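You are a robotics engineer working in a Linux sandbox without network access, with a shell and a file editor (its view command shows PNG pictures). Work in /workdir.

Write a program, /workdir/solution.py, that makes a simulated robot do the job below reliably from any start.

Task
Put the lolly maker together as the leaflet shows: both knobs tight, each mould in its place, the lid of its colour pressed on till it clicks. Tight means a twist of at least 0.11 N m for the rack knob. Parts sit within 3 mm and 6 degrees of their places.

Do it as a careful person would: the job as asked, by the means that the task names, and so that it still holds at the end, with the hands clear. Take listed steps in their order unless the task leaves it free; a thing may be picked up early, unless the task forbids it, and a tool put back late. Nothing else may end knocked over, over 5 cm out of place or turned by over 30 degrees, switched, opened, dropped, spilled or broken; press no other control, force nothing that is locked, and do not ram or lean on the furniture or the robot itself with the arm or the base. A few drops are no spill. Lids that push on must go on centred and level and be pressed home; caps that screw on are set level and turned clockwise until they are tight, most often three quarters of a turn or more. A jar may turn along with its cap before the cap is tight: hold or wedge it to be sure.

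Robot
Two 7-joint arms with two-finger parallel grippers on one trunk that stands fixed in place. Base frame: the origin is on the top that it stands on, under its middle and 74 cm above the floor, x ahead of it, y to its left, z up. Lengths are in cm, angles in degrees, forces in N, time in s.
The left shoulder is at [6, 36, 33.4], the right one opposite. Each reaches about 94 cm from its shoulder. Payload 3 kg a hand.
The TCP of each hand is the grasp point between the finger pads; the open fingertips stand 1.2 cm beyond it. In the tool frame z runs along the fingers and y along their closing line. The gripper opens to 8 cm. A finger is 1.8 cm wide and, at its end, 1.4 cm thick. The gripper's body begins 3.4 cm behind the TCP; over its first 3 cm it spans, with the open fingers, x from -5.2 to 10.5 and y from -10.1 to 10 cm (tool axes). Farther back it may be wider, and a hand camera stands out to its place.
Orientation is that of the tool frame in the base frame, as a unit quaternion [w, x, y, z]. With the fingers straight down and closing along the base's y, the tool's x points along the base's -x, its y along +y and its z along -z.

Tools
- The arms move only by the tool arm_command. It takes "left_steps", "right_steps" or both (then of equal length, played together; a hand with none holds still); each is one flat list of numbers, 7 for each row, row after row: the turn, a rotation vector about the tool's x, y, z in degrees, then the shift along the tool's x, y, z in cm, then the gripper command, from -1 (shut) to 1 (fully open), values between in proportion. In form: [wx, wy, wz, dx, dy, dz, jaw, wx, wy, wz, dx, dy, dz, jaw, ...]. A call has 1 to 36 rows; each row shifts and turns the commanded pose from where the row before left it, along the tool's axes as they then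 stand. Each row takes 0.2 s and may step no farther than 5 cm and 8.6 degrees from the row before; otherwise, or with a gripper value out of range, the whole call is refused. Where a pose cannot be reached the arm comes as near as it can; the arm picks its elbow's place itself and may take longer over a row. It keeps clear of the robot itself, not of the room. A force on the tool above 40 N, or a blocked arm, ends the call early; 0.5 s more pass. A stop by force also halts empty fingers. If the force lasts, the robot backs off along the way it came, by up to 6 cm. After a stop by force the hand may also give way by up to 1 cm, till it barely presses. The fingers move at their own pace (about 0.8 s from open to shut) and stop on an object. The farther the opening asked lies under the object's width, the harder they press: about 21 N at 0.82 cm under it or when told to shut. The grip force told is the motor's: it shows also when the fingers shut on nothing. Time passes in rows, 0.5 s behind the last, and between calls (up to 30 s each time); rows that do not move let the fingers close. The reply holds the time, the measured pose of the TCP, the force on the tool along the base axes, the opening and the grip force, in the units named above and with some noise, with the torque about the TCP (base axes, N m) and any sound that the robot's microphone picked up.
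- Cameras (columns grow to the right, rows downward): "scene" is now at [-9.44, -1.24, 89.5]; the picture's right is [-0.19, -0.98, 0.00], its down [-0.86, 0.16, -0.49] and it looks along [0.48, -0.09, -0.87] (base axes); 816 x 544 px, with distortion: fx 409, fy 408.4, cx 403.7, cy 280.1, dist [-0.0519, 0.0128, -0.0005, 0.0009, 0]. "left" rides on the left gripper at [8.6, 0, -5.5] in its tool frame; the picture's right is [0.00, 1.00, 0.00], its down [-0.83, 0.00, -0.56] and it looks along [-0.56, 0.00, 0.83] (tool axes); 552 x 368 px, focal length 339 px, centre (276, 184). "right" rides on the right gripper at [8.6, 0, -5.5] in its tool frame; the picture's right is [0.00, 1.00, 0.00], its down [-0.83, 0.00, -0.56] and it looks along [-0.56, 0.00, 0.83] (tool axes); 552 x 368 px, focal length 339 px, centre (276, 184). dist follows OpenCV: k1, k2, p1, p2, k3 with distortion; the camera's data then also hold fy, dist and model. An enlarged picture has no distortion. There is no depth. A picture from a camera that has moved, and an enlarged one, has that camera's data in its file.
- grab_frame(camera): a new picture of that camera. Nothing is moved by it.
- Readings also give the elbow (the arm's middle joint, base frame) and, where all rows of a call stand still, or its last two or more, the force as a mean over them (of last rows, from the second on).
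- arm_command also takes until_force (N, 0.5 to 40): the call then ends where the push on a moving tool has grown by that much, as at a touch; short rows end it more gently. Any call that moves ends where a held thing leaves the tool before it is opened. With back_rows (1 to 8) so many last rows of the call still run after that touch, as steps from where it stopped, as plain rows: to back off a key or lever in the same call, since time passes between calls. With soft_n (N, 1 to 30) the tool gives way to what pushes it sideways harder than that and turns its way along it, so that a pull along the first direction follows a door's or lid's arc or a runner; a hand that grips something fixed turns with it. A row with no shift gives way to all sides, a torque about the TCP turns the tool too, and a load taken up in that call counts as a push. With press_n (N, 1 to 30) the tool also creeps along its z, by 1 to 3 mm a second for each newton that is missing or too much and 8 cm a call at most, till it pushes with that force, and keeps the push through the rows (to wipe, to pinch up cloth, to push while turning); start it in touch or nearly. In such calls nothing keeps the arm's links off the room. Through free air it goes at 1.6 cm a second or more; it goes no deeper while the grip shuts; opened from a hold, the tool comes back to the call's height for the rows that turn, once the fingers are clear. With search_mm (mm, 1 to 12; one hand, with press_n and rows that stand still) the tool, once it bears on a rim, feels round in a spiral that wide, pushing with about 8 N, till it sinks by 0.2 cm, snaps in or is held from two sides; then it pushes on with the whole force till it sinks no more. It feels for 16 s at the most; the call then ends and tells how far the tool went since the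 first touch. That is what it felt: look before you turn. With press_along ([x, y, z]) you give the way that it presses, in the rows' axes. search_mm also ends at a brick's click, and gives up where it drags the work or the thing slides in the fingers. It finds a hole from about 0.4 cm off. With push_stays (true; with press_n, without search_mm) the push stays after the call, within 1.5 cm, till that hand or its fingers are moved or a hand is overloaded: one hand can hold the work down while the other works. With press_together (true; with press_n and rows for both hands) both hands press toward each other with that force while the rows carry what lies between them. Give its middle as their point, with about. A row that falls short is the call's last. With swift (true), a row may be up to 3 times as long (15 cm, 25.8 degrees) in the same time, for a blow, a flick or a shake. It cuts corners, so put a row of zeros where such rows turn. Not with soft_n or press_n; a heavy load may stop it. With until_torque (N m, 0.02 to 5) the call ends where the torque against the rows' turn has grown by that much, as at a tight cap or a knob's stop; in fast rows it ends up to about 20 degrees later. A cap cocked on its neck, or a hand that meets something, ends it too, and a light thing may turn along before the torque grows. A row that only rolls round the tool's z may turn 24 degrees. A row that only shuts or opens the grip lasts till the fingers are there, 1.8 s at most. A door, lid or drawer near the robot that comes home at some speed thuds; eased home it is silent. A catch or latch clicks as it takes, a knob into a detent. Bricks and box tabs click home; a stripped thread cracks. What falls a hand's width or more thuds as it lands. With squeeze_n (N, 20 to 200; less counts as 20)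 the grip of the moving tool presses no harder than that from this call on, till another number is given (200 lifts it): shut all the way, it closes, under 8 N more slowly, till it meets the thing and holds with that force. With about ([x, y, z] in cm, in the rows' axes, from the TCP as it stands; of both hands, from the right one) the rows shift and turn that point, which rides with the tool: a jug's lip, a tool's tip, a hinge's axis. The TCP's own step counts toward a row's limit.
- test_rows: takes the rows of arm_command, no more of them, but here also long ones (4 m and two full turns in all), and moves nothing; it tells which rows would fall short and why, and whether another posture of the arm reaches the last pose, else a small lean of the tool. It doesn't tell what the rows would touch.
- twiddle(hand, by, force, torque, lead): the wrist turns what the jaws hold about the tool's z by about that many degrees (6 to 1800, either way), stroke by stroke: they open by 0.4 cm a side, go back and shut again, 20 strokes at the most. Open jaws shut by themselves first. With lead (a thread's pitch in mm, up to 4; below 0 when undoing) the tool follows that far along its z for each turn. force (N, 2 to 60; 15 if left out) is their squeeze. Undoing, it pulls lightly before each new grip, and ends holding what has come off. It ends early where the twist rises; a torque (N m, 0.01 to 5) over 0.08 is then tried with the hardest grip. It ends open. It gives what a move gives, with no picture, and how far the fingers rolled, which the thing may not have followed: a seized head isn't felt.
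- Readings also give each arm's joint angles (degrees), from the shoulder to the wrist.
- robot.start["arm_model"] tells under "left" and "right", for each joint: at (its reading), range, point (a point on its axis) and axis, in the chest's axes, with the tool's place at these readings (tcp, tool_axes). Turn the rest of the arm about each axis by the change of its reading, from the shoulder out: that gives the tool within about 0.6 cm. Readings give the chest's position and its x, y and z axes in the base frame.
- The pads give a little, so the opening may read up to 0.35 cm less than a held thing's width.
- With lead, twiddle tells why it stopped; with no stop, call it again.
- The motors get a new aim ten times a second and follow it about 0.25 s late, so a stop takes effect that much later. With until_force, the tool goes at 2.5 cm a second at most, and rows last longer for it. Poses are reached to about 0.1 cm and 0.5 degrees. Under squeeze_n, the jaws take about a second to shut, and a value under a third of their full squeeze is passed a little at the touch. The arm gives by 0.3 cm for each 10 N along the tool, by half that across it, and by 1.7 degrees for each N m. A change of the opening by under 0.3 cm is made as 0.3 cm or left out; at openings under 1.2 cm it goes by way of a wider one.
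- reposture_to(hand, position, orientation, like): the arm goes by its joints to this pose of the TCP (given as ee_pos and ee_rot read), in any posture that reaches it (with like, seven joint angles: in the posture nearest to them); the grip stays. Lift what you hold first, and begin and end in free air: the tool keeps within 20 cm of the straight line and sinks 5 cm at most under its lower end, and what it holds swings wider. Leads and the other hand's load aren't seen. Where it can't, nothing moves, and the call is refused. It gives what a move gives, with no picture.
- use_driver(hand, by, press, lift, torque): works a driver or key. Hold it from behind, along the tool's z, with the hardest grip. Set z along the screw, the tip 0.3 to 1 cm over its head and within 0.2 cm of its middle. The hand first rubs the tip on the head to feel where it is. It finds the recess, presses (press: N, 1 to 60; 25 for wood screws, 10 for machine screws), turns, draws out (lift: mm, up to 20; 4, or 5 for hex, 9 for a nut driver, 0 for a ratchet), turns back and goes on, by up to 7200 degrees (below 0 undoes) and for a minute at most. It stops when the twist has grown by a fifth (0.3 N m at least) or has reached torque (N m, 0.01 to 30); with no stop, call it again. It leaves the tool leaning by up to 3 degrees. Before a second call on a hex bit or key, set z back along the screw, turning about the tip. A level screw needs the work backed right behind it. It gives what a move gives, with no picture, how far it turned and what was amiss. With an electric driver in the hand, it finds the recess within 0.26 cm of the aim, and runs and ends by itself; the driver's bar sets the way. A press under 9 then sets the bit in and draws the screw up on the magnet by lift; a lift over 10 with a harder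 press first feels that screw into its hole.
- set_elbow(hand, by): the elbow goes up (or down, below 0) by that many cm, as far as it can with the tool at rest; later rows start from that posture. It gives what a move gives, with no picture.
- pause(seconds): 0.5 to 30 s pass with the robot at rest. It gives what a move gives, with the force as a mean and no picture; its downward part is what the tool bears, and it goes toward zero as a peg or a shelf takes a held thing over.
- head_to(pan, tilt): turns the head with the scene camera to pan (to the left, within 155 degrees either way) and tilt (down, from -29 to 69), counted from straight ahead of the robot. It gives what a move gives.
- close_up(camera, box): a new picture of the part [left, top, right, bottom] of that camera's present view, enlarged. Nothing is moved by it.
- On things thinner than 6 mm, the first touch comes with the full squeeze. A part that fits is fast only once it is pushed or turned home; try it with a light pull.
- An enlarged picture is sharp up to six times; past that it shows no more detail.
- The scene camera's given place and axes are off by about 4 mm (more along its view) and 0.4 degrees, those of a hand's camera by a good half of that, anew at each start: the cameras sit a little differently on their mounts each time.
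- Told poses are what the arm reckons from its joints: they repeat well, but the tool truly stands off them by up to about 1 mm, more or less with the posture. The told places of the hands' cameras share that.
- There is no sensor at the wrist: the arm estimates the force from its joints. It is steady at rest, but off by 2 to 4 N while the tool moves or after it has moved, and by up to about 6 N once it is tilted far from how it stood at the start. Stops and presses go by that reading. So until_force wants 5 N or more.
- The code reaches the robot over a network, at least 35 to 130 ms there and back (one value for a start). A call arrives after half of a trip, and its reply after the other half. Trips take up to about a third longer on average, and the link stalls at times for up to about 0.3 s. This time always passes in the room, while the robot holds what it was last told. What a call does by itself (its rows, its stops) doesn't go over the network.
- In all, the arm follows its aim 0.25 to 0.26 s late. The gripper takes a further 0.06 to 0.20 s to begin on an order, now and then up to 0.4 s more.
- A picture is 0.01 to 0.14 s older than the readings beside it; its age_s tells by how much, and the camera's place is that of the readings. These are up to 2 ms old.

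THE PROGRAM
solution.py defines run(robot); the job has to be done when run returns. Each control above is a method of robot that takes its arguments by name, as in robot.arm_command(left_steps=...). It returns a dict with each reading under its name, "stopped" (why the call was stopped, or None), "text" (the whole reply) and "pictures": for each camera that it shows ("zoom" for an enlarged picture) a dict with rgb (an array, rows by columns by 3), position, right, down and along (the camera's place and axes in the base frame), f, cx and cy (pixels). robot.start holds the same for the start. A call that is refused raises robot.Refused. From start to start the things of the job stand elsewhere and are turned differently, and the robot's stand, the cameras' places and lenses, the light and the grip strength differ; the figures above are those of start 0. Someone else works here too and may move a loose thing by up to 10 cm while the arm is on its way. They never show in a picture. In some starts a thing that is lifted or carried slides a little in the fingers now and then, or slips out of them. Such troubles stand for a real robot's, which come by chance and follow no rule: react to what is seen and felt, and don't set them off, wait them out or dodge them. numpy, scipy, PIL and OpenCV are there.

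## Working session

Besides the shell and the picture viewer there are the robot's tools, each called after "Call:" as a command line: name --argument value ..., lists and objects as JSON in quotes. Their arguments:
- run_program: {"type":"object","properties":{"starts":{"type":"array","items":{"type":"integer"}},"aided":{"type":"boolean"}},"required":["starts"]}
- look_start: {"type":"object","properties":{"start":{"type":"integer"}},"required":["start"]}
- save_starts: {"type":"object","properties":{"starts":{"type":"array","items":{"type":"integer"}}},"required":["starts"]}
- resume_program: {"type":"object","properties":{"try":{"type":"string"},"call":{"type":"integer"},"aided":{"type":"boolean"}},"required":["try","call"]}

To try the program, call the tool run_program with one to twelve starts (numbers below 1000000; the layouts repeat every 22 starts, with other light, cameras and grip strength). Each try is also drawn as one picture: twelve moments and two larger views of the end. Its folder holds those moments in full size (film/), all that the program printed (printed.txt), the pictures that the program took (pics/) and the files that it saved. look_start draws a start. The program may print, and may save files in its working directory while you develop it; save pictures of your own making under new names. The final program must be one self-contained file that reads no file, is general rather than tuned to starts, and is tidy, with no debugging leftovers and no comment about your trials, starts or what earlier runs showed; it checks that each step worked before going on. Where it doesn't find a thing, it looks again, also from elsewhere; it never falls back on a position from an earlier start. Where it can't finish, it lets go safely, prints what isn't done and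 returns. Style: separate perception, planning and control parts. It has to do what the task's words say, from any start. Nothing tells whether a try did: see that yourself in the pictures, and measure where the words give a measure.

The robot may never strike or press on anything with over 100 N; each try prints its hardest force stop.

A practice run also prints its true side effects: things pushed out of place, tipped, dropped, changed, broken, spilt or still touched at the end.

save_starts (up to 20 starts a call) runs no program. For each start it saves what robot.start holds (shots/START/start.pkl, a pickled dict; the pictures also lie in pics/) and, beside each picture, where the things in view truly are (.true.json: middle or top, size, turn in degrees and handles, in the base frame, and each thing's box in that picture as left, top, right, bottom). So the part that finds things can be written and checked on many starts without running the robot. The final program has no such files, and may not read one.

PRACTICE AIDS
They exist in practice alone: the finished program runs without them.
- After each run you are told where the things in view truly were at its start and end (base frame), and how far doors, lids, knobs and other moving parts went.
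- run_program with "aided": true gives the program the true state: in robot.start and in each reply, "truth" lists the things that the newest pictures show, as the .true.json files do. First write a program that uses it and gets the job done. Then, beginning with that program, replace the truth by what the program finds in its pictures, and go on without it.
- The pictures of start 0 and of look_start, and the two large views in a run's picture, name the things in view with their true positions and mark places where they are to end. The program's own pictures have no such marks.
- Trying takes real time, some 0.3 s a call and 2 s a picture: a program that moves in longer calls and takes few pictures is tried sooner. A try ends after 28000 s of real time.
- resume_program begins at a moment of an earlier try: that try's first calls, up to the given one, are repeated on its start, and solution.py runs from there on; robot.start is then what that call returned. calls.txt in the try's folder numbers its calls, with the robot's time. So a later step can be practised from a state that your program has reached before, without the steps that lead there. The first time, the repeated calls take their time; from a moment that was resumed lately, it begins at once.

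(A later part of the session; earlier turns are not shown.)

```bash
            goal = self.aim(hand, seat)
            if norm(goal.p - reach.tool.p) < 0.8 and norm(rotvec(goal.R.T @ reach.tool.R)) < 6:
                break
        thing, clicks = replace(world.held[hand], pose=seat), arms.clicks
        self.lower(hand, seat, goal)
        if thing.kind == "lid":
            self.press(hand, clicks)
        self.let_go(hand, reach.gap)
        thing.fast = arms.clicks > clicks if thing.kind == "lid" else thing.kind != "knob"
        off, tilt = self.scout.check_seated(thing, hand)
        if off > SLACK[thing.kind] + 0.2 or tilt > 5:
            raise Trouble(f"the {thing} does not sit in its place")
        world.mounted.append(thing)
        return True

    def lower(self, hand, seat, goal):
        """Lowers the held thing into its seat, with a fresh look just over it and another try if it sticks."""
        arms, kind = self.arms, self.world.held[hand].kind
        over = (ENTRY[kind] + 0.7) * Z
        self.exits[hand] = Z, arms.pose(hand).p[2]
        arms.move(hand, Pose((*goal.p[:2], arms.pose(hand).p[2]), goal.R), 1.0)
        for attempt in range(4):
            if self.advance(hand, goal.shifted(over), Z) > 0.5:
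                raise Trouble(f"the {kind} meets something over its place")
            goal = self.aim(hand, seat)
            arms.settle(hand, goal.shifted(over))
            if kind != "lid":
                self.advance(hand, goal.shifted(SLACK[kind] * Z), Z, 0.35, 6.0)
            if attempt > 1 and arms.pose(hand).p[2] > goal.p[2] + SLACK[kind] + 0.2:
                arms.play(hand, arms.still_rows(hand, 2), press_n=8, search_mm=4, press_along=(-arms.pose(hand).R[2]).tolist())
            if kind == "lid" or arms.pose(hand).p[2] < goal.p[2] + SLACK[kind] + 0.2:
                arms.move(hand, Pose((*arms.pose(hand).p[:2], goal.p[2] - 0.1), goal.R), 0.15, until_force=5.0)
                log("  lowered", arms.pose(hand).p - goal.p, "force", arms.force(hand))  #DEV
                if arms.pose(hand).p[2] < goal.p[2] + SLACK[kind]:
                    return
            self.motion.check_grip(hand)
        raise Trouble(f"the {kind} does not go into its place")

    def press(self, hand, clicks):
        """Presses down, ever harder until there has been a click."""
        arms = self.arms
        for force in (12, 20, 30):
            arms.play(hand, arms.still_rows(hand, 6), press_n=force, press_along=(-arms.pose(hand).R[2]).tolist())
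            log("  press", force, arms.pose(hand).p, arms.force(hand))  #DEV
            if arms.clicks > clicks:
                return

    def press_home(self, lid):
        """Takes a lid that lies in its mould by the handle and presses it on."""
        at, clicks = lid.pose((0, 0, 2.2)), self.arms.clicks
        reach = cheapest(self.planner.at_stand(hand, at, range(0, 360, 15), 3.4) for hand in HANDS)
        if not reach:
            raise Trouble(f"there is no way to the {lid}")
        self.motion.park(other_hand(reach.hand))
        self.grasp_stand(reach, at, 1.45, lid)
        self.press(reach.hand, clicks)
        self.let_go(reach.hand, reach.gap)
        off, tilt = self.scout.check_seated(lid, reach.hand)
        lid.fast = self.arms.clicks > clicks or (off < 0.12 and tilt < 3)
        if not lid.fast:
            raise Trouble(f"the {lid} does not click")

    def grasp_stand(self, reach, at, width, name):
        """Closes a hand on a part of the stand."""
        self.hover(reach)
        _TAG[0] = "grasp"  #DEV
        if not self.scout.check_stand([self.eyes.look(reach.hand)]):
            raise Trouble("the stand is not where it was")
        self.enter(reach.hand, Pose(self.world.stand.pose(at), reach.tool.R), Z)
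        self.close_on(reach.hand, width, name)

    def screw(self, knob):
        """Screws a knob down until it is tight, while the other hand holds the stand by the far end."""
        world, arms = self.world, self.arms
        at, far = knob.pose((0, 0, KNOB_HEIGHT)), vec(-knob.pose.p[0], 0, POST_TOP + 0.1)
        hand = "left" if world.stand.pose(at)[1] > world.stand.pose(far)[1] else "right"
        holder = other_hand(hand)
        hold = self.planner.at_stand(holder, far, [180.0 * (far[0] > 0)], 4.2)
        if not hold:
            raise Trouble("the stand cannot be held")
        self.motion.park(hand)
        self.grasp_stand(hold, far, 2.6, "stand")
        reach = self.planner.at_stand(hand, at, range(0, 360, 30), 4.4, arms.joints(holder))
        if not reach:
            raise Trouble("there is no way to the knob")
        log("screw", hand, reach.q, hold.q)  #DEV
        self.grasp_stand(reach, at, 2.62, "knob")
        middle, tight = arms.pose(hand), False
        for _ in range(10):
            stopped = arms.call("twiddle", hand=hand, by=600, lead=1.0, torque=TIGHT)
            tight = "twist" in (stopped or "")
            log("  twiddled", arms.pose(hand).p - middle.p, arms.gap(hand), arms.force(holder), arms.joints(hand)[6])  #DEV
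            arms.set_gap(hand, reach.gap)
            if stopped:
                break
            arms.move(hand, Pose((*middle.p[:2], max(arms.pose(hand).p[2], middle.p[2] - 0.1)), middle.R))
        self.withdraw(hand)
        off, _ = self.scout.check_seated(knob, hand)
        self.let_go(holder, hold.gap)
        knob.fast = tight and off < 0.25
        if not knob.fast:
            raise Trouble("the knob is not down and tight")
E
cat > src/50_job.py <<'E'


# ======================================================================
# The job: the leaflet's steps
# ======================================================================

@dataclass(eq=False)
class Step:
    kind: str
    colour: str
    seat: Pose      # in the stand's frame
    name: str
    failures: int = 0
    shunned: list = field(default_factory=list)    # the tool poses of grips that came to nothing


def leaflet_steps(plan):
    places = [f"{row} {column}" for row in ("back", "front") for column in ("left", "middle", "right")]
    steps = [Step("rack", "blue", Pose((0, 0, POST_TOP)), "the rack")]
    steps += [Step("knob", "blue", Pose((*stud, RACK_TOP)), f"the {side} knob") for stud, side in zip(STUDS, ("left", "right"))]
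    for kind, z in (("mould", PLATE_TOP), ("lid", PLATE_TOP + MOULD_HEIGHT)):
        steps += [Step(kind, colour, Pose((*seat, z)), f"the {colour} {kind} at the {place}")
                  for colour, seat, place in zip(plan, SEATS, places)]
    return steps


class Job:
    PATIENCE = 8    # failures allowed in one step

    def __init__(self, robot):
        self.arms, self.world = Arms(robot), World()
        self.motion = Motion(self.arms, self.world)
        self.scout, self.planner = Scout(Eyes(self.arms), self.motion), Planner(self.motion)
        self.handler = Handler(self.scout, self.planner)
        self.steps, self.doubtful = [], None

    def left_to_do(self):
        seated = [self.world.seated(step.kind, step.seat) for step in self.steps]
        return [step for step, thing in zip(self.steps, seated) if not (thing and thing.fast)]

    def run(self):
        self.scout.get_bearings()
        self.steps = leaflet_steps(self.scout.plan)
        self.scout.survey()
        while self.left_to_do():
            step = self.left_to_do()[0]
            log("STEP", step.name)  #DEV
            try:
                self.work_on(step)
            except Trouble as trouble:
                print(f"Trouble with {step.name}: {trouble}.")
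                log("TROUBLE", trouble)  #DEV
                step.failures += 1
                if step.failures > self.PATIENCE:
                    return
                self.recover()

    def work_on(self, step):
        """Takes one step a stage further."""
        world, handler = self.world, self.handler
        seated = world.seated(step.kind, step.seat)
        if world.held:
            self.deliver(step, next(iter(world.held)))
        elif seated:
            self.doubtful = world.on_stand(seated).centre
            (handler.screw if step.kind == "knob" else handler.press_home)(seated)
        else:
            self.fetch(step)

    def fetch(self, step):
        """Picks up the easiest part for a step, or else something that is in the way of one."""
        world, planner = self.world, self.planner
        things = [thing for thing in world.loose if (thing.kind, thing.colour) == (step.kind, step.colour)]
        choices = [(thing, planner.pick(thing, step.seat, step.shunned), step.seat) for thing in things]
        if not any(reach for _, reach, _ in choices):
            choices = [(other, planner.pick(other, shunned=step.shunned), None) for thing in things for other in world.loose
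                       if other is not thing and norm(other.centre - thing.centre) < 14 and planner.pick(thing, ignored=other)]
        choices = [choice for choice in choices if choice[1]]
        self.doubtful = things[0].centre if things else None
        if not choices:
            raise Trouble(f"there is no grip on any {step.kind} for it" if things else f"no {step.kind} for it is to be found")
        thing, reach, seat = min(choices, key=lambda choice: choice[1].cost - 30 * world.is_on_stand(choice[0]))
        self.doubtful = thing.centre
        try:
            hand = self.handler.pick(thing, reach, seat, step.shunned)
        except Trouble:
            step.shunned.append(reach.tool)
            raise
        self.doubtful = None
        if seat is None:
            self.put_aside(step, hand)

    def deliver(self, step, hand):
        """Brings a held thing to its place, by way of the other hand or of the table if its grip asks for that."""
        handler, held = self.handler, self.world.held[hand]
        use = handler.grips[hand].use if (held.kind, held.colour) == (step.kind, step.colour) else MOVE
        self.doubtful = self.world.stand.pose(step.seat.p)
        if not ((use == PLACE and handler.place(hand, step.seat)) or (use == PASS and handler.pass_over(hand))):
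            self.put_aside(step, hand)

    def put_aside(self, step, hand):
        step.failures += 1
        self.scout.survey([self.handler.set_down(hand)])
        if step.failures > self.PATIENCE:
            raise Trouble("the parts have been moved about too often")

    def clear_hands(self):
        """Takes the hands out from among the things; an empty one opens first."""
        for hand in HANDS:
            try:
                self.motion.check_grip(hand)
                if hand in self.handler.exits and hand not in self.world.held:
                    self.arms.set_gap(hand, max(self.arms.gap(hand) + 1.2, 4 * (self.arms.jaw[hand] + 1)))
                self.handler.withdraw(hand)
            except Trouble as trouble:
                print(f"While clearing the hands: {trouble}.")

    def recover(self):
        self.clear_hands()
        try:
            self.scout.survey([] if self.doubtful is None else [self.doubtful])
        except Trouble as trouble:
            print(f"While looking round: {trouble}.")

    def finish(self):
        """Puts down whatever is still held and takes the hands well clear."""
        self.clear_hands()
        for hand in HANDS:
            try:
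                if hand in self.world.held:
                    self.handler.set_down(hand)
                self.motion.park(hand)
            except Trouble as trouble:
                print(f"While finishing: {trouble}.")


def run(robot):
    job = Job(robot)
    _begin(robot, job)  #DEV
    try:
        job.run()
    except Trouble as trouble:
        print(f"Giving up: {trouble}.")
    job.finish()
    left = [step.name for step in job.left_to_do()] if job.steps else ["the whole job"]
    print(f"Not done: {', '.join(left)}." if left else "The lolly maker is put together.")
E
python - <<'E'
p='/workdir/src/15_world.py'; s=open(p).read()
s=s.replace('''    def seated(''','''    def is_on_stand(self, thing):
        return bool((np.abs(self.stand.pose.local(thing.centre))[:2] < SOLIDS["stand"][0].half[:2] + 1).all())

    def seated(''')
open(p,'w').write(s)
open('/workdir/devtail.py','a').write('''

def _begin(robot,job):
    _LOG[0]=open('log.txt','w'); _pickle.dump(robot.start.get('truth'),open('truth.pkl','wb')); _JOB[0]=job
_JOB=[None]
''')
E
echo "" > d0.py; ./build.py d0.py
cat > m1.py <<'E'
import sys,os,core,mock,time,traceback
from core import *
exec(open(sys.argv[1]).read(),core.__dict__)
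for n in map(int,sys.argv[2:]):
    S=mock.Sim(n%22,mock.layout(n%22),n,float(os.environ.get('SLIP',0))); d=f'/workdir/mk/{n}'; os.system(f'rm -rf {d}; mkdir -p {d}'); os.chdir(d); core._N[0]=0; t0=time.time()
    S.moves=int(os.environ.get('MOVES',0))
    try: core.run(S)
    except Exception: print(traceback.format_exc()[-900:])
    print(n,'sim',round(S.t),'real',round(time.time()-t0),'clicked',len(S.clicked),'knobs',list(S.spin.values()),flush=True); os.system('grep SIM log.txt | cut -c1-150 | head'); os.chdir('/workdir')
E
(python m1.py d0.py 0 > o1.txt 2>&1 &  python m1.py d0.py 3 > o2.txt 2>&1; wait); cat o1.txt o2.txt
```

```text
Trouble with the rack: the stand is not where it was.
Trouble with the rack: the stand is not where it was.
Trouble with the rack: the stand is not where it was.
Trouble with the rack: the stand is not where it was.
Trouble with the rack: the stand is not where it was.
Trouble with the rack: the stand is not where it was.
Trouble with the rack: the stand is not where it was.
Trouble with the rack: the stand is not where it was.
Trouble with the rack: the stand is not where it was.
Not done: the rack, the left knob, the right knob, the red mould at the back left, the yellow mould at the back middle, the green mould at the back right, the green mould at the front left, the red mould at the front middle, the yellow mould at the front right, the red lid at the back left, the yellow lid at the back middle, the green lid at the back right, the green lid at the front left, the red lid at the front middle, the yellow lid at the front right.
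0 sim 471 real 78 clicked 0 knobs []
Trouble with the rack: the stand is not where it was.
Trouble with the rack: the stand is not where it was.
Trouble with the rack: the stand is not where it was.
Trouble with the rack: the stand is not where it was.
Trouble with the rack: the stand is not where it was.
Trouble with the rack: the stand is not where it was.
Trouble with the rack: the stand is not where it was.
Trouble with the rack: the stand is not where it was.
Trouble with the rack: the stand is not where it was.
Not done: the rack, the left knob, the right knob, the red mould at the back left, the yellow mould at the back middle, the green mould at the back right, the green mould at the front left, the red mould at the front middle, the yellow mould at the front right, the red lid at the back left, the yellow lid at the back middle, the green lid at the back right, the green lid at the front left, the red lid at the front middle, the yellow lid at the front right.
3 sim 519 real 85 clicked 0 knobs []
```

```bash
cd /workdir && wc -l src/* && ls
```

```text
   214 src/00_base.py
    65 src/05_things.py
   296 src/10_views.py
   327 src/12_search.py
    36 src/15_world.py
   249 src/20_kin.py
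   232 src/25_grips.py
   108 src/30_control.py
    52 src/32_motion.py
    41 src/35_eyes.py
   252 src/40_scout.py
   272 src/45_handler.py
   146 src/50_job.py
  2290 total
_e.py
build.py
colstat.py
core.py
d0.py
d1.py
d2.py
d3.py
d4.py
devhead.py
devtail.py
e1.py
e2.py
elib.py
lay
lib0.py
m1.py
meas.py
mk
mock.py
mont.py
mt.py
o1.txt
o2.txt
off.py
pics
runs
shots
solution.py
src
start0
t1.py
t10.py
t2.py
t3.py
t4.py
t5.py
t6.py
t7.py
t8.py
t9.py
v
```

```bash
cd /workdir && cat src/00_base.py src/05_things.py
```

```text
"""Puts the lolly maker together: rack, two knobs, six moulds, six lids.

Lengths are in cm, angles in degrees and forces in N, in the robot's base frame.
The file has five parts: geometry, perception, planning, control and the job.
"""
import itertools
from dataclasses import dataclass, field, replace
from functools import cached_property

import cv2
import numpy as np
from scipy import ndimage
from scipy.linalg import block_diag
from scipy.spatial.transform import Rotation

# ======================================================================
# Geometry
# ======================================================================

X, Y, Z = np.eye(3)
HANDS = ("left", "right")


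class Trouble(Exception):
    """A step did not work; the caller may look again and retry."""


def vec(*values):
    return np.array(values, float)


def norm(v):
    return np.linalg.norm(v, axis=-1)


def unit(v):
    return v / np.maximum(norm(v), 1e-9)[..., None]


def turn(axis, degrees):
    return Rotation.from_rotvec(np.multiply(axis, degrees), degrees=True).as_matrix()


def rotvec(rot):
    return Rotation.from_matrix(rot).as_rotvec(degrees=True)


def angle_between(a, b):
    return np.degrees(np.arccos(np.clip(np.sum(unit(a) * unit(b), -1), -1, 1)))


def swing(a, b):
    """The shortest rotation that takes direction a to direction b."""
    return turn(unit(np.cross(a, b) + 1e-9 * X), angle_between(a, b))


def direction(heading, tilt=90.0):
    """The unit vector that leans from the vertical by tilt, toward heading."""
    return turn(Z, heading) @ turn(Y, tilt) @ Z


def heading_of(v):
    return np.degrees(np.arctan2(v[1], v[0]))


class Pose:
    """A rigid placement: position p and rotation matrix R."""

    def __init__(self, p=(0, 0, 0), R=np.eye(3)):
        self.p, self.R = np.array(p, float), np.array(R, float)

    def __matmul__(self, other):
        return Pose(self.p + self.R @ other.p, self.R @ other.R)

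    def __call__(self, points):
        return np.asarray(points) @ self.R.T + self.p

    def local(self, points):
        return (np.asarray(points) - self.p) @ self.R

    def inverse(self):
        return Pose(-self.R.T @ self.p, self.R.T)

    def shifted(self, by):
        return Pose(self.p + by, self.R)

    @property
    def axis(self):
        return self.R[:, 2]

    @property
    def yaw(self):
        return heading_of(self.R[:, 0])

    @property
    def tilt(self):
        return angle_between(self.axis, Z)


def flat_pose(x, y, z, yaw):
    return Pose((x, y, z), turn(Z, yaw))


def axis_pose(p, axis):
    """The pose with its z along the axis and its y level."""
    return Pose(p, turn(Z, heading_of(axis)) @ turn(Y, angle_between(axis, Z)))


def pointing_down(yaw, pitch=0.0):
    """Tool rotation with the fingers down and the hand's camera looking toward yaw."""
    return turn(Z, yaw) @ np.diag([-1.0, 1.0, -1.0]) @ turn(Y, pitch)


class Solid:
    @cached_property
    def bounds(self):
        corners = self.corners()
        return corners.min(0), corners.max(0)


class Box(Solid):
    def __init__(self, pose, half):
        self.pose, self.half = pose, np.array(half, float)
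        self.reach = norm(self.half)

    def moved(self, by):
        return Box(by @ self.pose, self.half)

    def distance(self, points):
        over = np.abs(self.pose.local(points)) - self.half
        return norm(np.maximum(over, 0)) + np.minimum(over.max(-1), 0)

    def corners(self):
        return self.pose(np.array(list(itertools.product((-1, 1), repeat=3))) * self.half)

    def surface(self, spacing):
        ticks = [np.linspace(-h, h, int(np.ceil(2 * h / spacing)) + 1) for h in self.half]
        grid = np.stack(np.meshgrid(*ticks), -1).reshape(-1, 3)
        return self.pose(grid[(np.abs(grid) > self.half - 1e-6).any(1)])


class Cone(Solid):
    """A truncated cone along its pose's z, from (z0, r0) to (z1, r1)."""

    def __init__(self, pose, z0, r0, z1, r1):
        self.pose, self.ends = pose, (z0, r0, z1, r1)
        self.reach = np.hypot(max(abs(z0), abs(z1)), max(r0, r1))

    def moved(self, by):
        return Cone(by @ self.pose, *self.ends)

    def distance(self, points):
        z0, r0, z1, r1 = self.ends
        q = self.pose.local(points)
        side = norm(q[..., :2]) - np.interp(q[..., 2], (z0, z1), (r0, r1))
        end = np.maximum(z0 - q[..., 2], q[..., 2] - z1)
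        return np.hypot(np.maximum(side, 0), np.maximum(end, 0)) + np.minimum(np.maximum(side, end), 0)

    def corners(self, count=24):
        z0, r0, z1, r1 = self.ends
        return self.pose(np.vstack([circle(r0, z0, count), circle(r1, z1, count)]))

    def surface(self, spacing):
        z0, r0, z1, r1 = self.ends
        rings = np.linspace((r0, z0), (r1, z1), int((z1 - z0) / spacing) + 2)
        return self.pose(np.vstack([circle(r, z, int(7 * r / spacing) + 4) for r, z in rings]))


def circle(radius, z, count, centre=(0, 0)):
    a = np.arange(count) * 2 * np.pi / count
    return np.stack([centre[0] + radius * np.cos(a), centre[1] + radius * np.sin(a), np.full(count, z)], 1)


def box_between(low, high):
    low, high = vec(*low), vec(*high)
    return Box(Pose((low + high) / 2), np.abs(high - low) / 2)


def distance_to(solids, points, limit=12.0):
    """Signed distance from each point to the nearest of the solids, up to the limit."""
    flat = np.reshape(points, (-1, 3))
    best, low, high = np.full(len(flat), float(limit)), flat.min(0), flat.max(0)
    x, y, z = flat.T.copy()
    for solid in solids:
        start, end = solid.bounds[0] - limit, solid.bounds[1] + limit
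        if (start < high).all() and (end > low).all():
            near = np.flatnonzero((z < end[2]) & (x > start[0]) & (x < end[0]) & (y > start[1]) & (y < end[1]))
            best[near] = np.minimum(best[near], solid.distance(flat[near]))
    return best.reshape(np.shape(points)[:-1])


# The gripper, in its tool frame.
CAMERA_AT = vec(8.6, 0, -5.5)
CAMERA_PITCH = 34.16
FINGERTIP = 1.2
EMPTY = 0.12    # an opening under this holds nothing
HAND_BODY = [
    box_between((-2.0, -10.1, -3.4), (2.0, 10.1, -12.0)),
    box_between((-5.2, -1.5, -4.5), (-2.0, 1.5, -8.1)),
    Box(Pose((8.9, 0, -6.75), turn(Y, -CAMERA_PITCH)), (1.2, 1.5, 1.2)),
    Box(Pose((5.1, 0, -8.4), turn(Y, -22)), (3.0, 0.5, 0.5)),
]


def finger_boxes(gap):
    return [box_between((-x, side * (gap / 2 + inner), z0), (x, side * (gap / 2 + outer), z1))
            for side in (-1, 1)
            for x, inner, outer, z0, z1 in ((0.9, 0.0, 1.45, FINGERTIP, -0.6),
                                            (1.0, 0.8, 1.95, -0.75, -1.5),
                                            (1.05, 1.1, 2.55, -1.7, -3.4))]


def hand_boxes(tool, gap, body=True):
    return [box.moved(tool) for box in finger_boxes(gap) + HAND_BODY * body]


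# The things of the job, each in its own frame.
HOME = Pose()
COLOURS = ("red", "yellow", "green")
PLATE_TOP, POST_TOP, STUD_TOP, RACK_THICK = 0.8, 4.0, 6.0, 0.8
RACK_TOP = POST_TOP + RACK_THICK
STUDS = [(-10.8, 0.0), (10.8, 0.0)]
SEATS = [(x, y) for y in (2.9, -2.9) for x in (-5.6, 0.0, 5.6)]
BORE = 1.65
MOULD_HEIGHT, KNOB_HEIGHT, HANDLE_TOP, STICK_END = 6.6, 1.5, 3.4, -4.8
TRAY_TOP, TRAY_HALF, TRAY_RIM, HOLDER_TOP = 0.8, vec(13.5, 13.0), 0.8, 5.6
CLUTTER_TOP = HOLDER_TOP + HANDLE_TOP + 0.8
LEAFLET_SIZE, LEAFLET_LEAN = (42.0, 29.7), 30.0
LEAFLET_FACE = Pose((0, 0, 0.5), turn(X, 90 - LEAFLET_LEAN))


def upright_at(x, y):
    return Pose((x, y, 0))


SOLIDS = {
    "mould": [Cone(HOME, 0, 1.3, MOULD_HEIGHT, 1.75)],
    "lid": [Cone(HOME, 0.4, 0.73, HANDLE_TOP, 0.73), Cone(HOME, 0, 2.1, 0.4, 2.1), Cone(HOME, -0.6, 1.42, 0, 1.52),
            box_between((-0.5, -0.2, STICK_END), (0.5, 0.2, -0.6))],
    "knob": [Cone(HOME, 0, 1.31, KNOB_HEIGHT, 1.31)],
    "rack": [box_between((-8.4, -5.4, 0), (8.4, 5.4, RACK_THICK)), box_between((-10.8, -1.2, 0), (10.8, 1.2, RACK_THICK)),
             *(Cone(upright_at(*at), 0, 1.3, RACK_THICK, 1.3) for at in STUDS)],
    "stand": [box_between((-12.5, -5.8, 0), (12.5, 5.8, PLATE_TOP)),
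              *(Cone(upright_at(*at), PLATE_TOP, 1.1, POST_TOP, 0.9) for at in STUDS),
              *(Cone(upright_at(*at), POST_TOP, 0.3, STUD_TOP, 0.3) for at in STUDS)],
    "tray": [box_between((*-TRAY_HALF, 0), (*TRAY_HALF, TRAY_TOP))],
    "holders": [box_between((-10.0, y - 1.7, TRAY_TOP), (10.0, y + 1.7, HOLDER_TOP)) for y in (0.0, 7.5)],
    "leaflet": [box_between((-21.0, 0, -0.4), (21.0, 29.7, 0)).moved(LEAFLET_FACE),
                box_between((-21.0, 0, 0), (21.0, 18.8, 0.5)), box_between((-15.0, 8.0, 0), (15.0, 17.0, 14.0))],
}
SKIN = {kind: np.vstack([solid.surface(0.6) for solid in SOLIDS[kind]]) for kind in ("mould", "lid", "knob", "rack")}
MIDDLE = {"mould": MOULD_HEIGHT / 2, "lid": -0.7, "knob": KNOB_HEIGHT / 2}


@dataclass(eq=False)
class Thing:
    kind: str
    colour: str
    pose: Pose
    views: tuple = ()    # the views in which it was found
    fast: bool = False    # screwed tight, or clicked on

    @property
    def solids(self):
        return [solid.moved(self.pose) for solid in SOLIDS[self.kind]]

    @property
    def centre(self):
        return self.pose((0, 0, MIDDLE.get(self.kind, 0)))

    def at(self, pose):
        return replace(self, pose=pose)

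    def __str__(self):
        return f"{self.colour} {self.kind}" if self.colour in COLOURS else self.kind


def solids_of(things):
    return [solid for thing in things for solid in thing.solids]
```

```bash
cd /workdir && cat src/10_views.py
```

```text
# ======================================================================
# Perception: pictures and outlines
# ======================================================================

CAMERA_IN_TOOL = Pose(CAMERA_AT, turn(Y, -CAMERA_PITCH) @ turn(Z, 90))
TABLE_TINT = vec(0.885, 1.0, 0.865)


def ramp(value, start, end):
    return np.clip((value - start) / (end - start), 0, 1)


def to_hsv(rgb):
    hue, sat, val = cv2.split(cv2.cvtColor(rgb, cv2.COLOR_RGB2HSV))
    return np.where(hue > 300, hue - 360, hue), sat, val


def table_tint(rgb, tint):
    """The commonest colour near the given tint of the table's green, or None if little of it shows."""
    pixels = cv2.resize(rgb, None, fx=0.25, fy=0.25, interpolation=cv2.INTER_AREA).reshape(-1, 3) + 1.0
    tints = (pixels / pixels[:, 1:2])[(pixels[:, 1] > 45) & (pixels[:, 0] + pixels[:, 2] < 1.89 * pixels[:, 1])
                                      & (pixels[:, 0] < 1.04 * pixels[:, 1])]
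    for radius in (0.25, 0.16, 0.12, 0.12):
        near = norm(tints - tint) < radius
        if near.sum() < 0.08 * len(pixels):
            return None
        tint = np.median(tints[near], 0)
    return tint


def colour_maps(rgb):
    """How surely each pixel of a white-balanced picture belongs to each material."""
    smooth = cv2.GaussianBlur(rgb, (0, 0), 0.8)
    hue, sat, val = to_hsv(smooth)
    lit = ramp(val, 0.025, 0.06)

    def band(low, high, soft):
        return ramp(hue, low - soft, low + soft) * ramp(hue, high + soft, high - soft) * lit

    yellow = band(30, 62, 2) * ramp(hue + 14 * sat, 42.5, 46.5) * ramp(sat, 0.3, 0.45)
    table = band(62, 185, 12) * ramp(sat, 0.04, 0.08) * ramp(sat, 0.34, 0.24)
    level = np.median(val[table > 0.7]) if (table > 0.7).mean() > 0.03 else np.median(val)
    maps = {"red": band(-25, 14, 3) * ramp(sat, 0.3, 0.5),
            "yellow": yellow,
            "green": band(105, 175, 8) * ramp(sat, 0.24, 0.4),
            "blue": band(195, 245, 6) * ramp(sat, 0.24, 0.4),
            "wood": band(17, 42, 3) * ramp(sat, 0.2, 0.34) * (1 - yellow),
            "table": table,
            "bright": np.log(val + 0.03) / 0.45}
    grey = ramp(sat, 0.26, 0.18) * (1 - table)
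    maps.update(grey=grey, white=grey * ramp(val / level, 1.0, 1.2), slate=grey * ramp(val / level, 1.3, 1.1),
                paper=1 - table)
    return {name: value.astype(np.float32) for name, value in maps.items()}


def sample(image, uv):
    uv = uv.astype(np.float32)
    return cv2.remap(image, uv[..., 0], uv[..., 1], cv2.INTER_LINEAR, borderMode=cv2.BORDER_REPLICATE)


def told_pose(picture):
    axes = np.transpose([picture["right"], picture["down"], picture["along"]])
    return Pose(picture["position"], Rotation.from_matrix(axes).as_matrix())


@dataclass
class Camera:
    """What has been learnt about one camera in this run."""
    name: str
    slack: float
    mount: Pose = field(default_factory=Pose)
    tint: np.ndarray = field(default_factory=TABLE_TINT.copy)


class View:
    """One picture, with its camera's place and its colour maps."""

    def __init__(self, picture, camera):
        self.camera, self.told = camera, told_pose(picture)
        self.f, self.middle = picture["f"], vec(picture["cx"], picture["cy"])
        rgb = picture["rgb"]
        if picture.get("dist") is not None:
            lens = np.array([[self.f, 0, picture["cx"]], [0, picture["fy"], picture["cy"]], [0, 0, 1]])
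            plain = np.array([[self.f, 0, picture["cx"]], [0, self.f, picture["cy"]], [0, 0, 1]])
            rgb = cv2.undistort(rgb, lens, np.array(picture["dist"]), None, plain)
        tint = table_tint(rgb, camera.tint) if self.f < 700 else None
        if tint is not None:
            camera.tint = tint
        self.rgb = (rgb * (TABLE_TINT / camera.tint / 255)).astype(np.float32)
        self.maps = colour_maps(self.rgb)
        self.open = np.ones(rgb.shape[:2], np.uint8)

    @property
    def pose(self):
        return self.told @ self.camera.mount

    def project(self, points):
        q = self.pose.local(points)
        return self.middle + self.f * q[..., :2] / np.maximum(q[..., 2:], 0.5) - 0.5

    def scale(self, point):
        """Roughly, pixels to the centimetre at a point."""
        sight = self.pose.local(point)
        return self.f / max(sight[2], 0.7 * norm(sight))

    def shows(self, uv):
        height, width = self.open.shape
        u, v = np.rint(uv[..., 0]).astype(int), np.rint(uv[..., 1]).astype(int)
        inside = (u > 1) & (u < width - 2) & (v > 1) & (v < height - 2)
        return inside & (self.open[v.clip(0, height - 1), u.clip(0, width - 1)] > 0)

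    def paint(self, image, corners, value):
        hull = cv2.convexHull(np.rint(self.project(corners).clip(-4000, 4000) * 8).astype(np.int32))
        cv2.fillConvexPoly(image, hull, value, shift=3)

    def mask_robot(self, boxes, centres, radii):
        """Leaves out the boxes that cover the grippers and the balls that cover the arms."""
        for box in boxes:
            corners = Box(box.pose, box.half + max(0.18, 4 / self.scale(box.pose.p))).corners()
            if self.pose.local(corners)[:, 2].min() > 1:
                self.paint(self.open, corners, 0)
        for centre, radius in zip(centres, radii):
            sight = centre - self.pose.p
            if sight @ self.pose.axis > 1.5 * radius:
                self.paint(self.open, axis_pose(centre, sight)(circle(radius, 0, 12)), 0)

    def on_level(self, uv, z):
        """Where the rays through these pixels reach the height z."""
        rays = np.column_stack([(uv + 0.5 - self.middle) / self.f, np.ones(len(uv))]) @ self.pose.R.T
        return self.pose.p + rays * (z - self.pose.p[2]) / np.minimum(rays[:, 2:], -0.05)

    def silhouette(self, solids):
        image = np.zeros(self.open.shape, np.uint8)
        for solid in solids:
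            self.paint(image, solid.corners(), 1)
        return image


def hidden_by(solids, points, eye):
    """Which points the eye cannot see for the boxes round the solids."""
    hidden = np.zeros(len(points), bool)
    middle = points.mean(0)
    spread, sight = norm(points - middle).max(), unit(eye - middle)
    for solid in solids:
        if norm(np.cross(solid.pose.p - middle, sight)) > solid.reach + spread:
            continue
        if isinstance(solid, Cone):
            z0, r0, z1, r1 = solid.ends
            radius = 0.93 * max(r0, r1)
            solid = Box(solid.pose @ Pose((0, 0, (z0 + z1) / 2)), (radius, radius, (z1 - z0) / 2))
        start = solid.pose.local(points)
        way = unit(solid.pose.local(eye) - start) + 1e-9
        a, b = (-solid.half - start) / way, (solid.half - start) / way
        hidden |= np.maximum(np.minimum(a, b).max(1), 0.25) < np.maximum(a, b).min(1)
    return hidden


class Hull:
    """The convex outline of some corners as an eye sees it."""

    def __init__(self, eye, corners):
        rays = unit(corners - eye)
        flat = rays @ axis_pose(eye, rays.mean(0)).R
        order = cv2.convexHull((flat[:, :2] / np.maximum(flat[:, 2:], 0.02)).astype(np.float32), returnPoints=False)[:, 0]
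        ring = np.append(order, order[0])
        self.eye, self.corners = eye, corners[ring]
        self.normals = unit(np.cross(rays[ring[1:]], rays[ring[:-1]]))
        self.along = np.append(0, np.cumsum(norm(np.diff(self.corners, axis=0))))

    def points(self, spacing):
        at = np.arange(spacing / 2, max(self.along[-1], spacing), spacing)
        edge = (np.searchsorted(self.along, at) - 1).clip(0, len(self.normals) - 1)
        return np.stack([np.interp(at, self.along, c) for c in self.corners.T], 1), self.normals[edge]

    def holds(self, points):
        return ((points - self.eye) @ self.normals.T < 0).all(1)


def plate_corners():
    radius = 1.8
    return np.vstack([circle(radius, PLATE_TOP, 32, (x * (12.5 - radius), y * (5.8 - radius)))
                      for x in (-1, 1) for y in (-1, 1)])


FIGURES = {kind: [solid.corners() for solid in solids] for kind, solids in SOLIDS.items()}
FIGURES.update(stand=[plate_corners()], leaflet=FIGURES["leaflet"][:2],
               tray=[Box(Pose((0, 0, TRAY_TOP)), (*(TRAY_HALF - TRAY_RIM), 0)).corners()])
OPENINGS = {"rack": [(circle(BORE, 0, 32, at), circle(BORE, RACK_THICK - 0.12, 32, at)) for at in SEATS]}


def outline(thing, view):
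    """Points on the thing's silhouette, and the outward directions there in the picture."""
    eye, pixel = view.pose, 1 / view.scale(thing.centre)
    hulls = [Hull(eye.p, thing.pose(corners)) for corners in FIGURES[thing.kind]]
    spacing = max(2.5 * pixel, 0.12, hulls[0].along[-1] / 200)
    found = []
    for hull in hulls:
        points, normals = hull.points(spacing)
        keep = ~np.any([other.holds(points + 1.5 * pixel * normals) for other in hulls], 0)
        found.append((points[keep], normals[keep]))
    for rims in OPENINGS.get(thing.kind, ()):
        for rim, facing in itertools.permutations([Hull(eye.p, thing.pose(corners)) for corners in rims]):
            points, normals = rim.points(spacing)
            keep = facing.holds(points)
            found.append((points[keep], -normals[keep]))
    points, normals = map(np.vstack, zip(*found))
    return points, unit(normals @ eye.R[:, :2])


def find_edges(view, material, uv, normals, reach):
    """How far along each normal the material really ends (pixels), and whether it does."""
    step = max(0.75, reach / 12)
    count = int(reach / step) + 4
    offsets = (np.arange(-count, count) + 0.5) * step
    profile = sample(view.maps[material], uv[:, None] + offsets[:, None] * normals[:, None])
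    total = np.pad(np.cumsum(profile, 1), ((0, 0), (1, 0)))
    fall = np.minimum((2 * total[:, 3:-3] - total[:, :-6] - total[:, 6:]) / 3, 1.5)
    places = np.arange(3 - count, count - 2) * step
    best = (fall * (1 - 0.45 * np.abs(places) / reach)).argmax(1)
    near = places[best][:, None] + np.arange(-3, 4) * 0.7
    change = norm(np.diff(sample(view.rgb, uv[:, None] + near[..., None] * normals[:, None]), axis=1)) ** 3 + 1e-12
    return (change * (near[:, 1:] - 0.35)).sum(1) / change.sum(1), fall[np.arange(len(uv)), best] > 0.35


@dataclass
class Fit:
    thing: Thing
    support: float
    seen: float

    @property
    def good(self):
        return self.support > 0.6 and self.seen > 0.2


FREE, LEVEL, RESTING = (3, 3, 3, 40, 40, 40), (3, 3, 1, 0.01, 0.01, 40), (3, 3, 0.02, 0.01, 0.01, 40)
MATERIAL = {"stand": "bright", "tray": "grey", "leaflet": "paper", "holders": "wood"}


def fit(thing, views, freedom=FREE, reaches=(0.8, 0.5, 0.3, 0.2, 0.12), around=(), attached=(), learn=None,
        axes=np.eye(3)):
    """Moves a model until its outline lies on the edges in the views.

    freedom is the doubt about its start (cm along, degrees about the axes). The solids around
    may hide it; attached things, given in its frame, move with it. Each view may be off by its
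    camera's slack; with learn, that camera's place on its mount is solved for as well.
    """
    first = thing
    doubt = np.concatenate([freedom[:3], np.radians(freedom[3:]), [0.25] * 3, [np.radians(0.25)] * 3,
                            np.repeat([0.03 if learn else view.camera.slack for view in views], 2)])
    frame = block_diag(axes, axes, np.eye(len(doubt) - 6))
    prior, state, support, seen = frame @ np.diag(doubt ** -2.0) @ frame.T, np.zeros(len(doubt)), 0.0, 0.0
    for reach in reaches:
        rows, misses, scales, counts = [], [], [], np.zeros(2)
        pieces = [thing, *(other.at(thing.pose @ other.pose) for other in attached)]
        for (k, view), piece in itertools.product(enumerate(views), pieces):
            points, normals = outline(piece, view)
            material = MATERIAL.get(piece.kind, piece.colour)
            scale, eye = view.scale(thing.centre), view.pose
            uv = view.project(points) + state[12 + 2 * k:14 + 2 * k] * scale
            hiding = [*around, *solids_of(other for other in pieces if other is not piece)]
            visible = view.shows(uv) & ~hidden_by(hiding, points, eye.p)
            counts += visible.sum(), len(points)
            if not visible.any():
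                continue
            offset, found = find_edges(view, material, uv[visible], normals[visible], max(2.5, reach * scale))
            points, normals = points[visible][found], normals[visible][found]
            q = eye.local(points)
            slope = view.f / q[:, 2:] * np.column_stack([normals, -(normals * q[:, :2]).sum(1) / q[:, 2]])
            row = np.zeros((len(q), len(state)))
            row[:, :3] = slope @ eye.R.T
            row[:, 3:6] = np.cross(points - thing.centre, row[:, :3])
            if view.camera is learn:
                row[:, 6:12] = -np.hstack([slope, np.cross(q, slope)])
            row[:, 12 + 2 * k:14 + 2 * k] = normals * scale
            rows.append(row)
            misses.append(offset[found])
            scales.append(np.full(len(q), scale))
        if sum(map(len, rows)) < 8:
            return Fit(first, 0.0, counts[0] / max(counts[1], 1))
        rows, misses, scales = np.vstack(rows), np.concatenate(misses), np.concatenate(scales)
        step = np.zeros(len(state))
        for width in (0.6, 0.3, 0.2):
            tolerance = np.maximum(0.8, width * reach * scales)
            weight = 1 / (1 + ((misses - rows @ step) / tolerance) ** 2) ** 2 / (2 * tolerance) ** 2
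            step = np.linalg.solve(rows.T @ (weight[:, None] * rows) + prior, rows.T @ (weight * misses) - prior @ state)
        state += step
        spin = turn(step[3:6], np.degrees(1))
        thing = thing.at(Pose(thing.centre + step[:3] + spin @ (thing.pose.p - thing.centre), spin @ thing.pose.R))
        if learn:
            learn.mount = learn.mount @ Pose(step[6:9], turn(step[9:12], np.degrees(1)))
        support = (np.abs(misses - rows @ step) < np.maximum(1.3, 0.06 * scales)).sum() / counts[0]
        seen = counts[0] / counts[1]
    return Fit(thing, support, seen)
```

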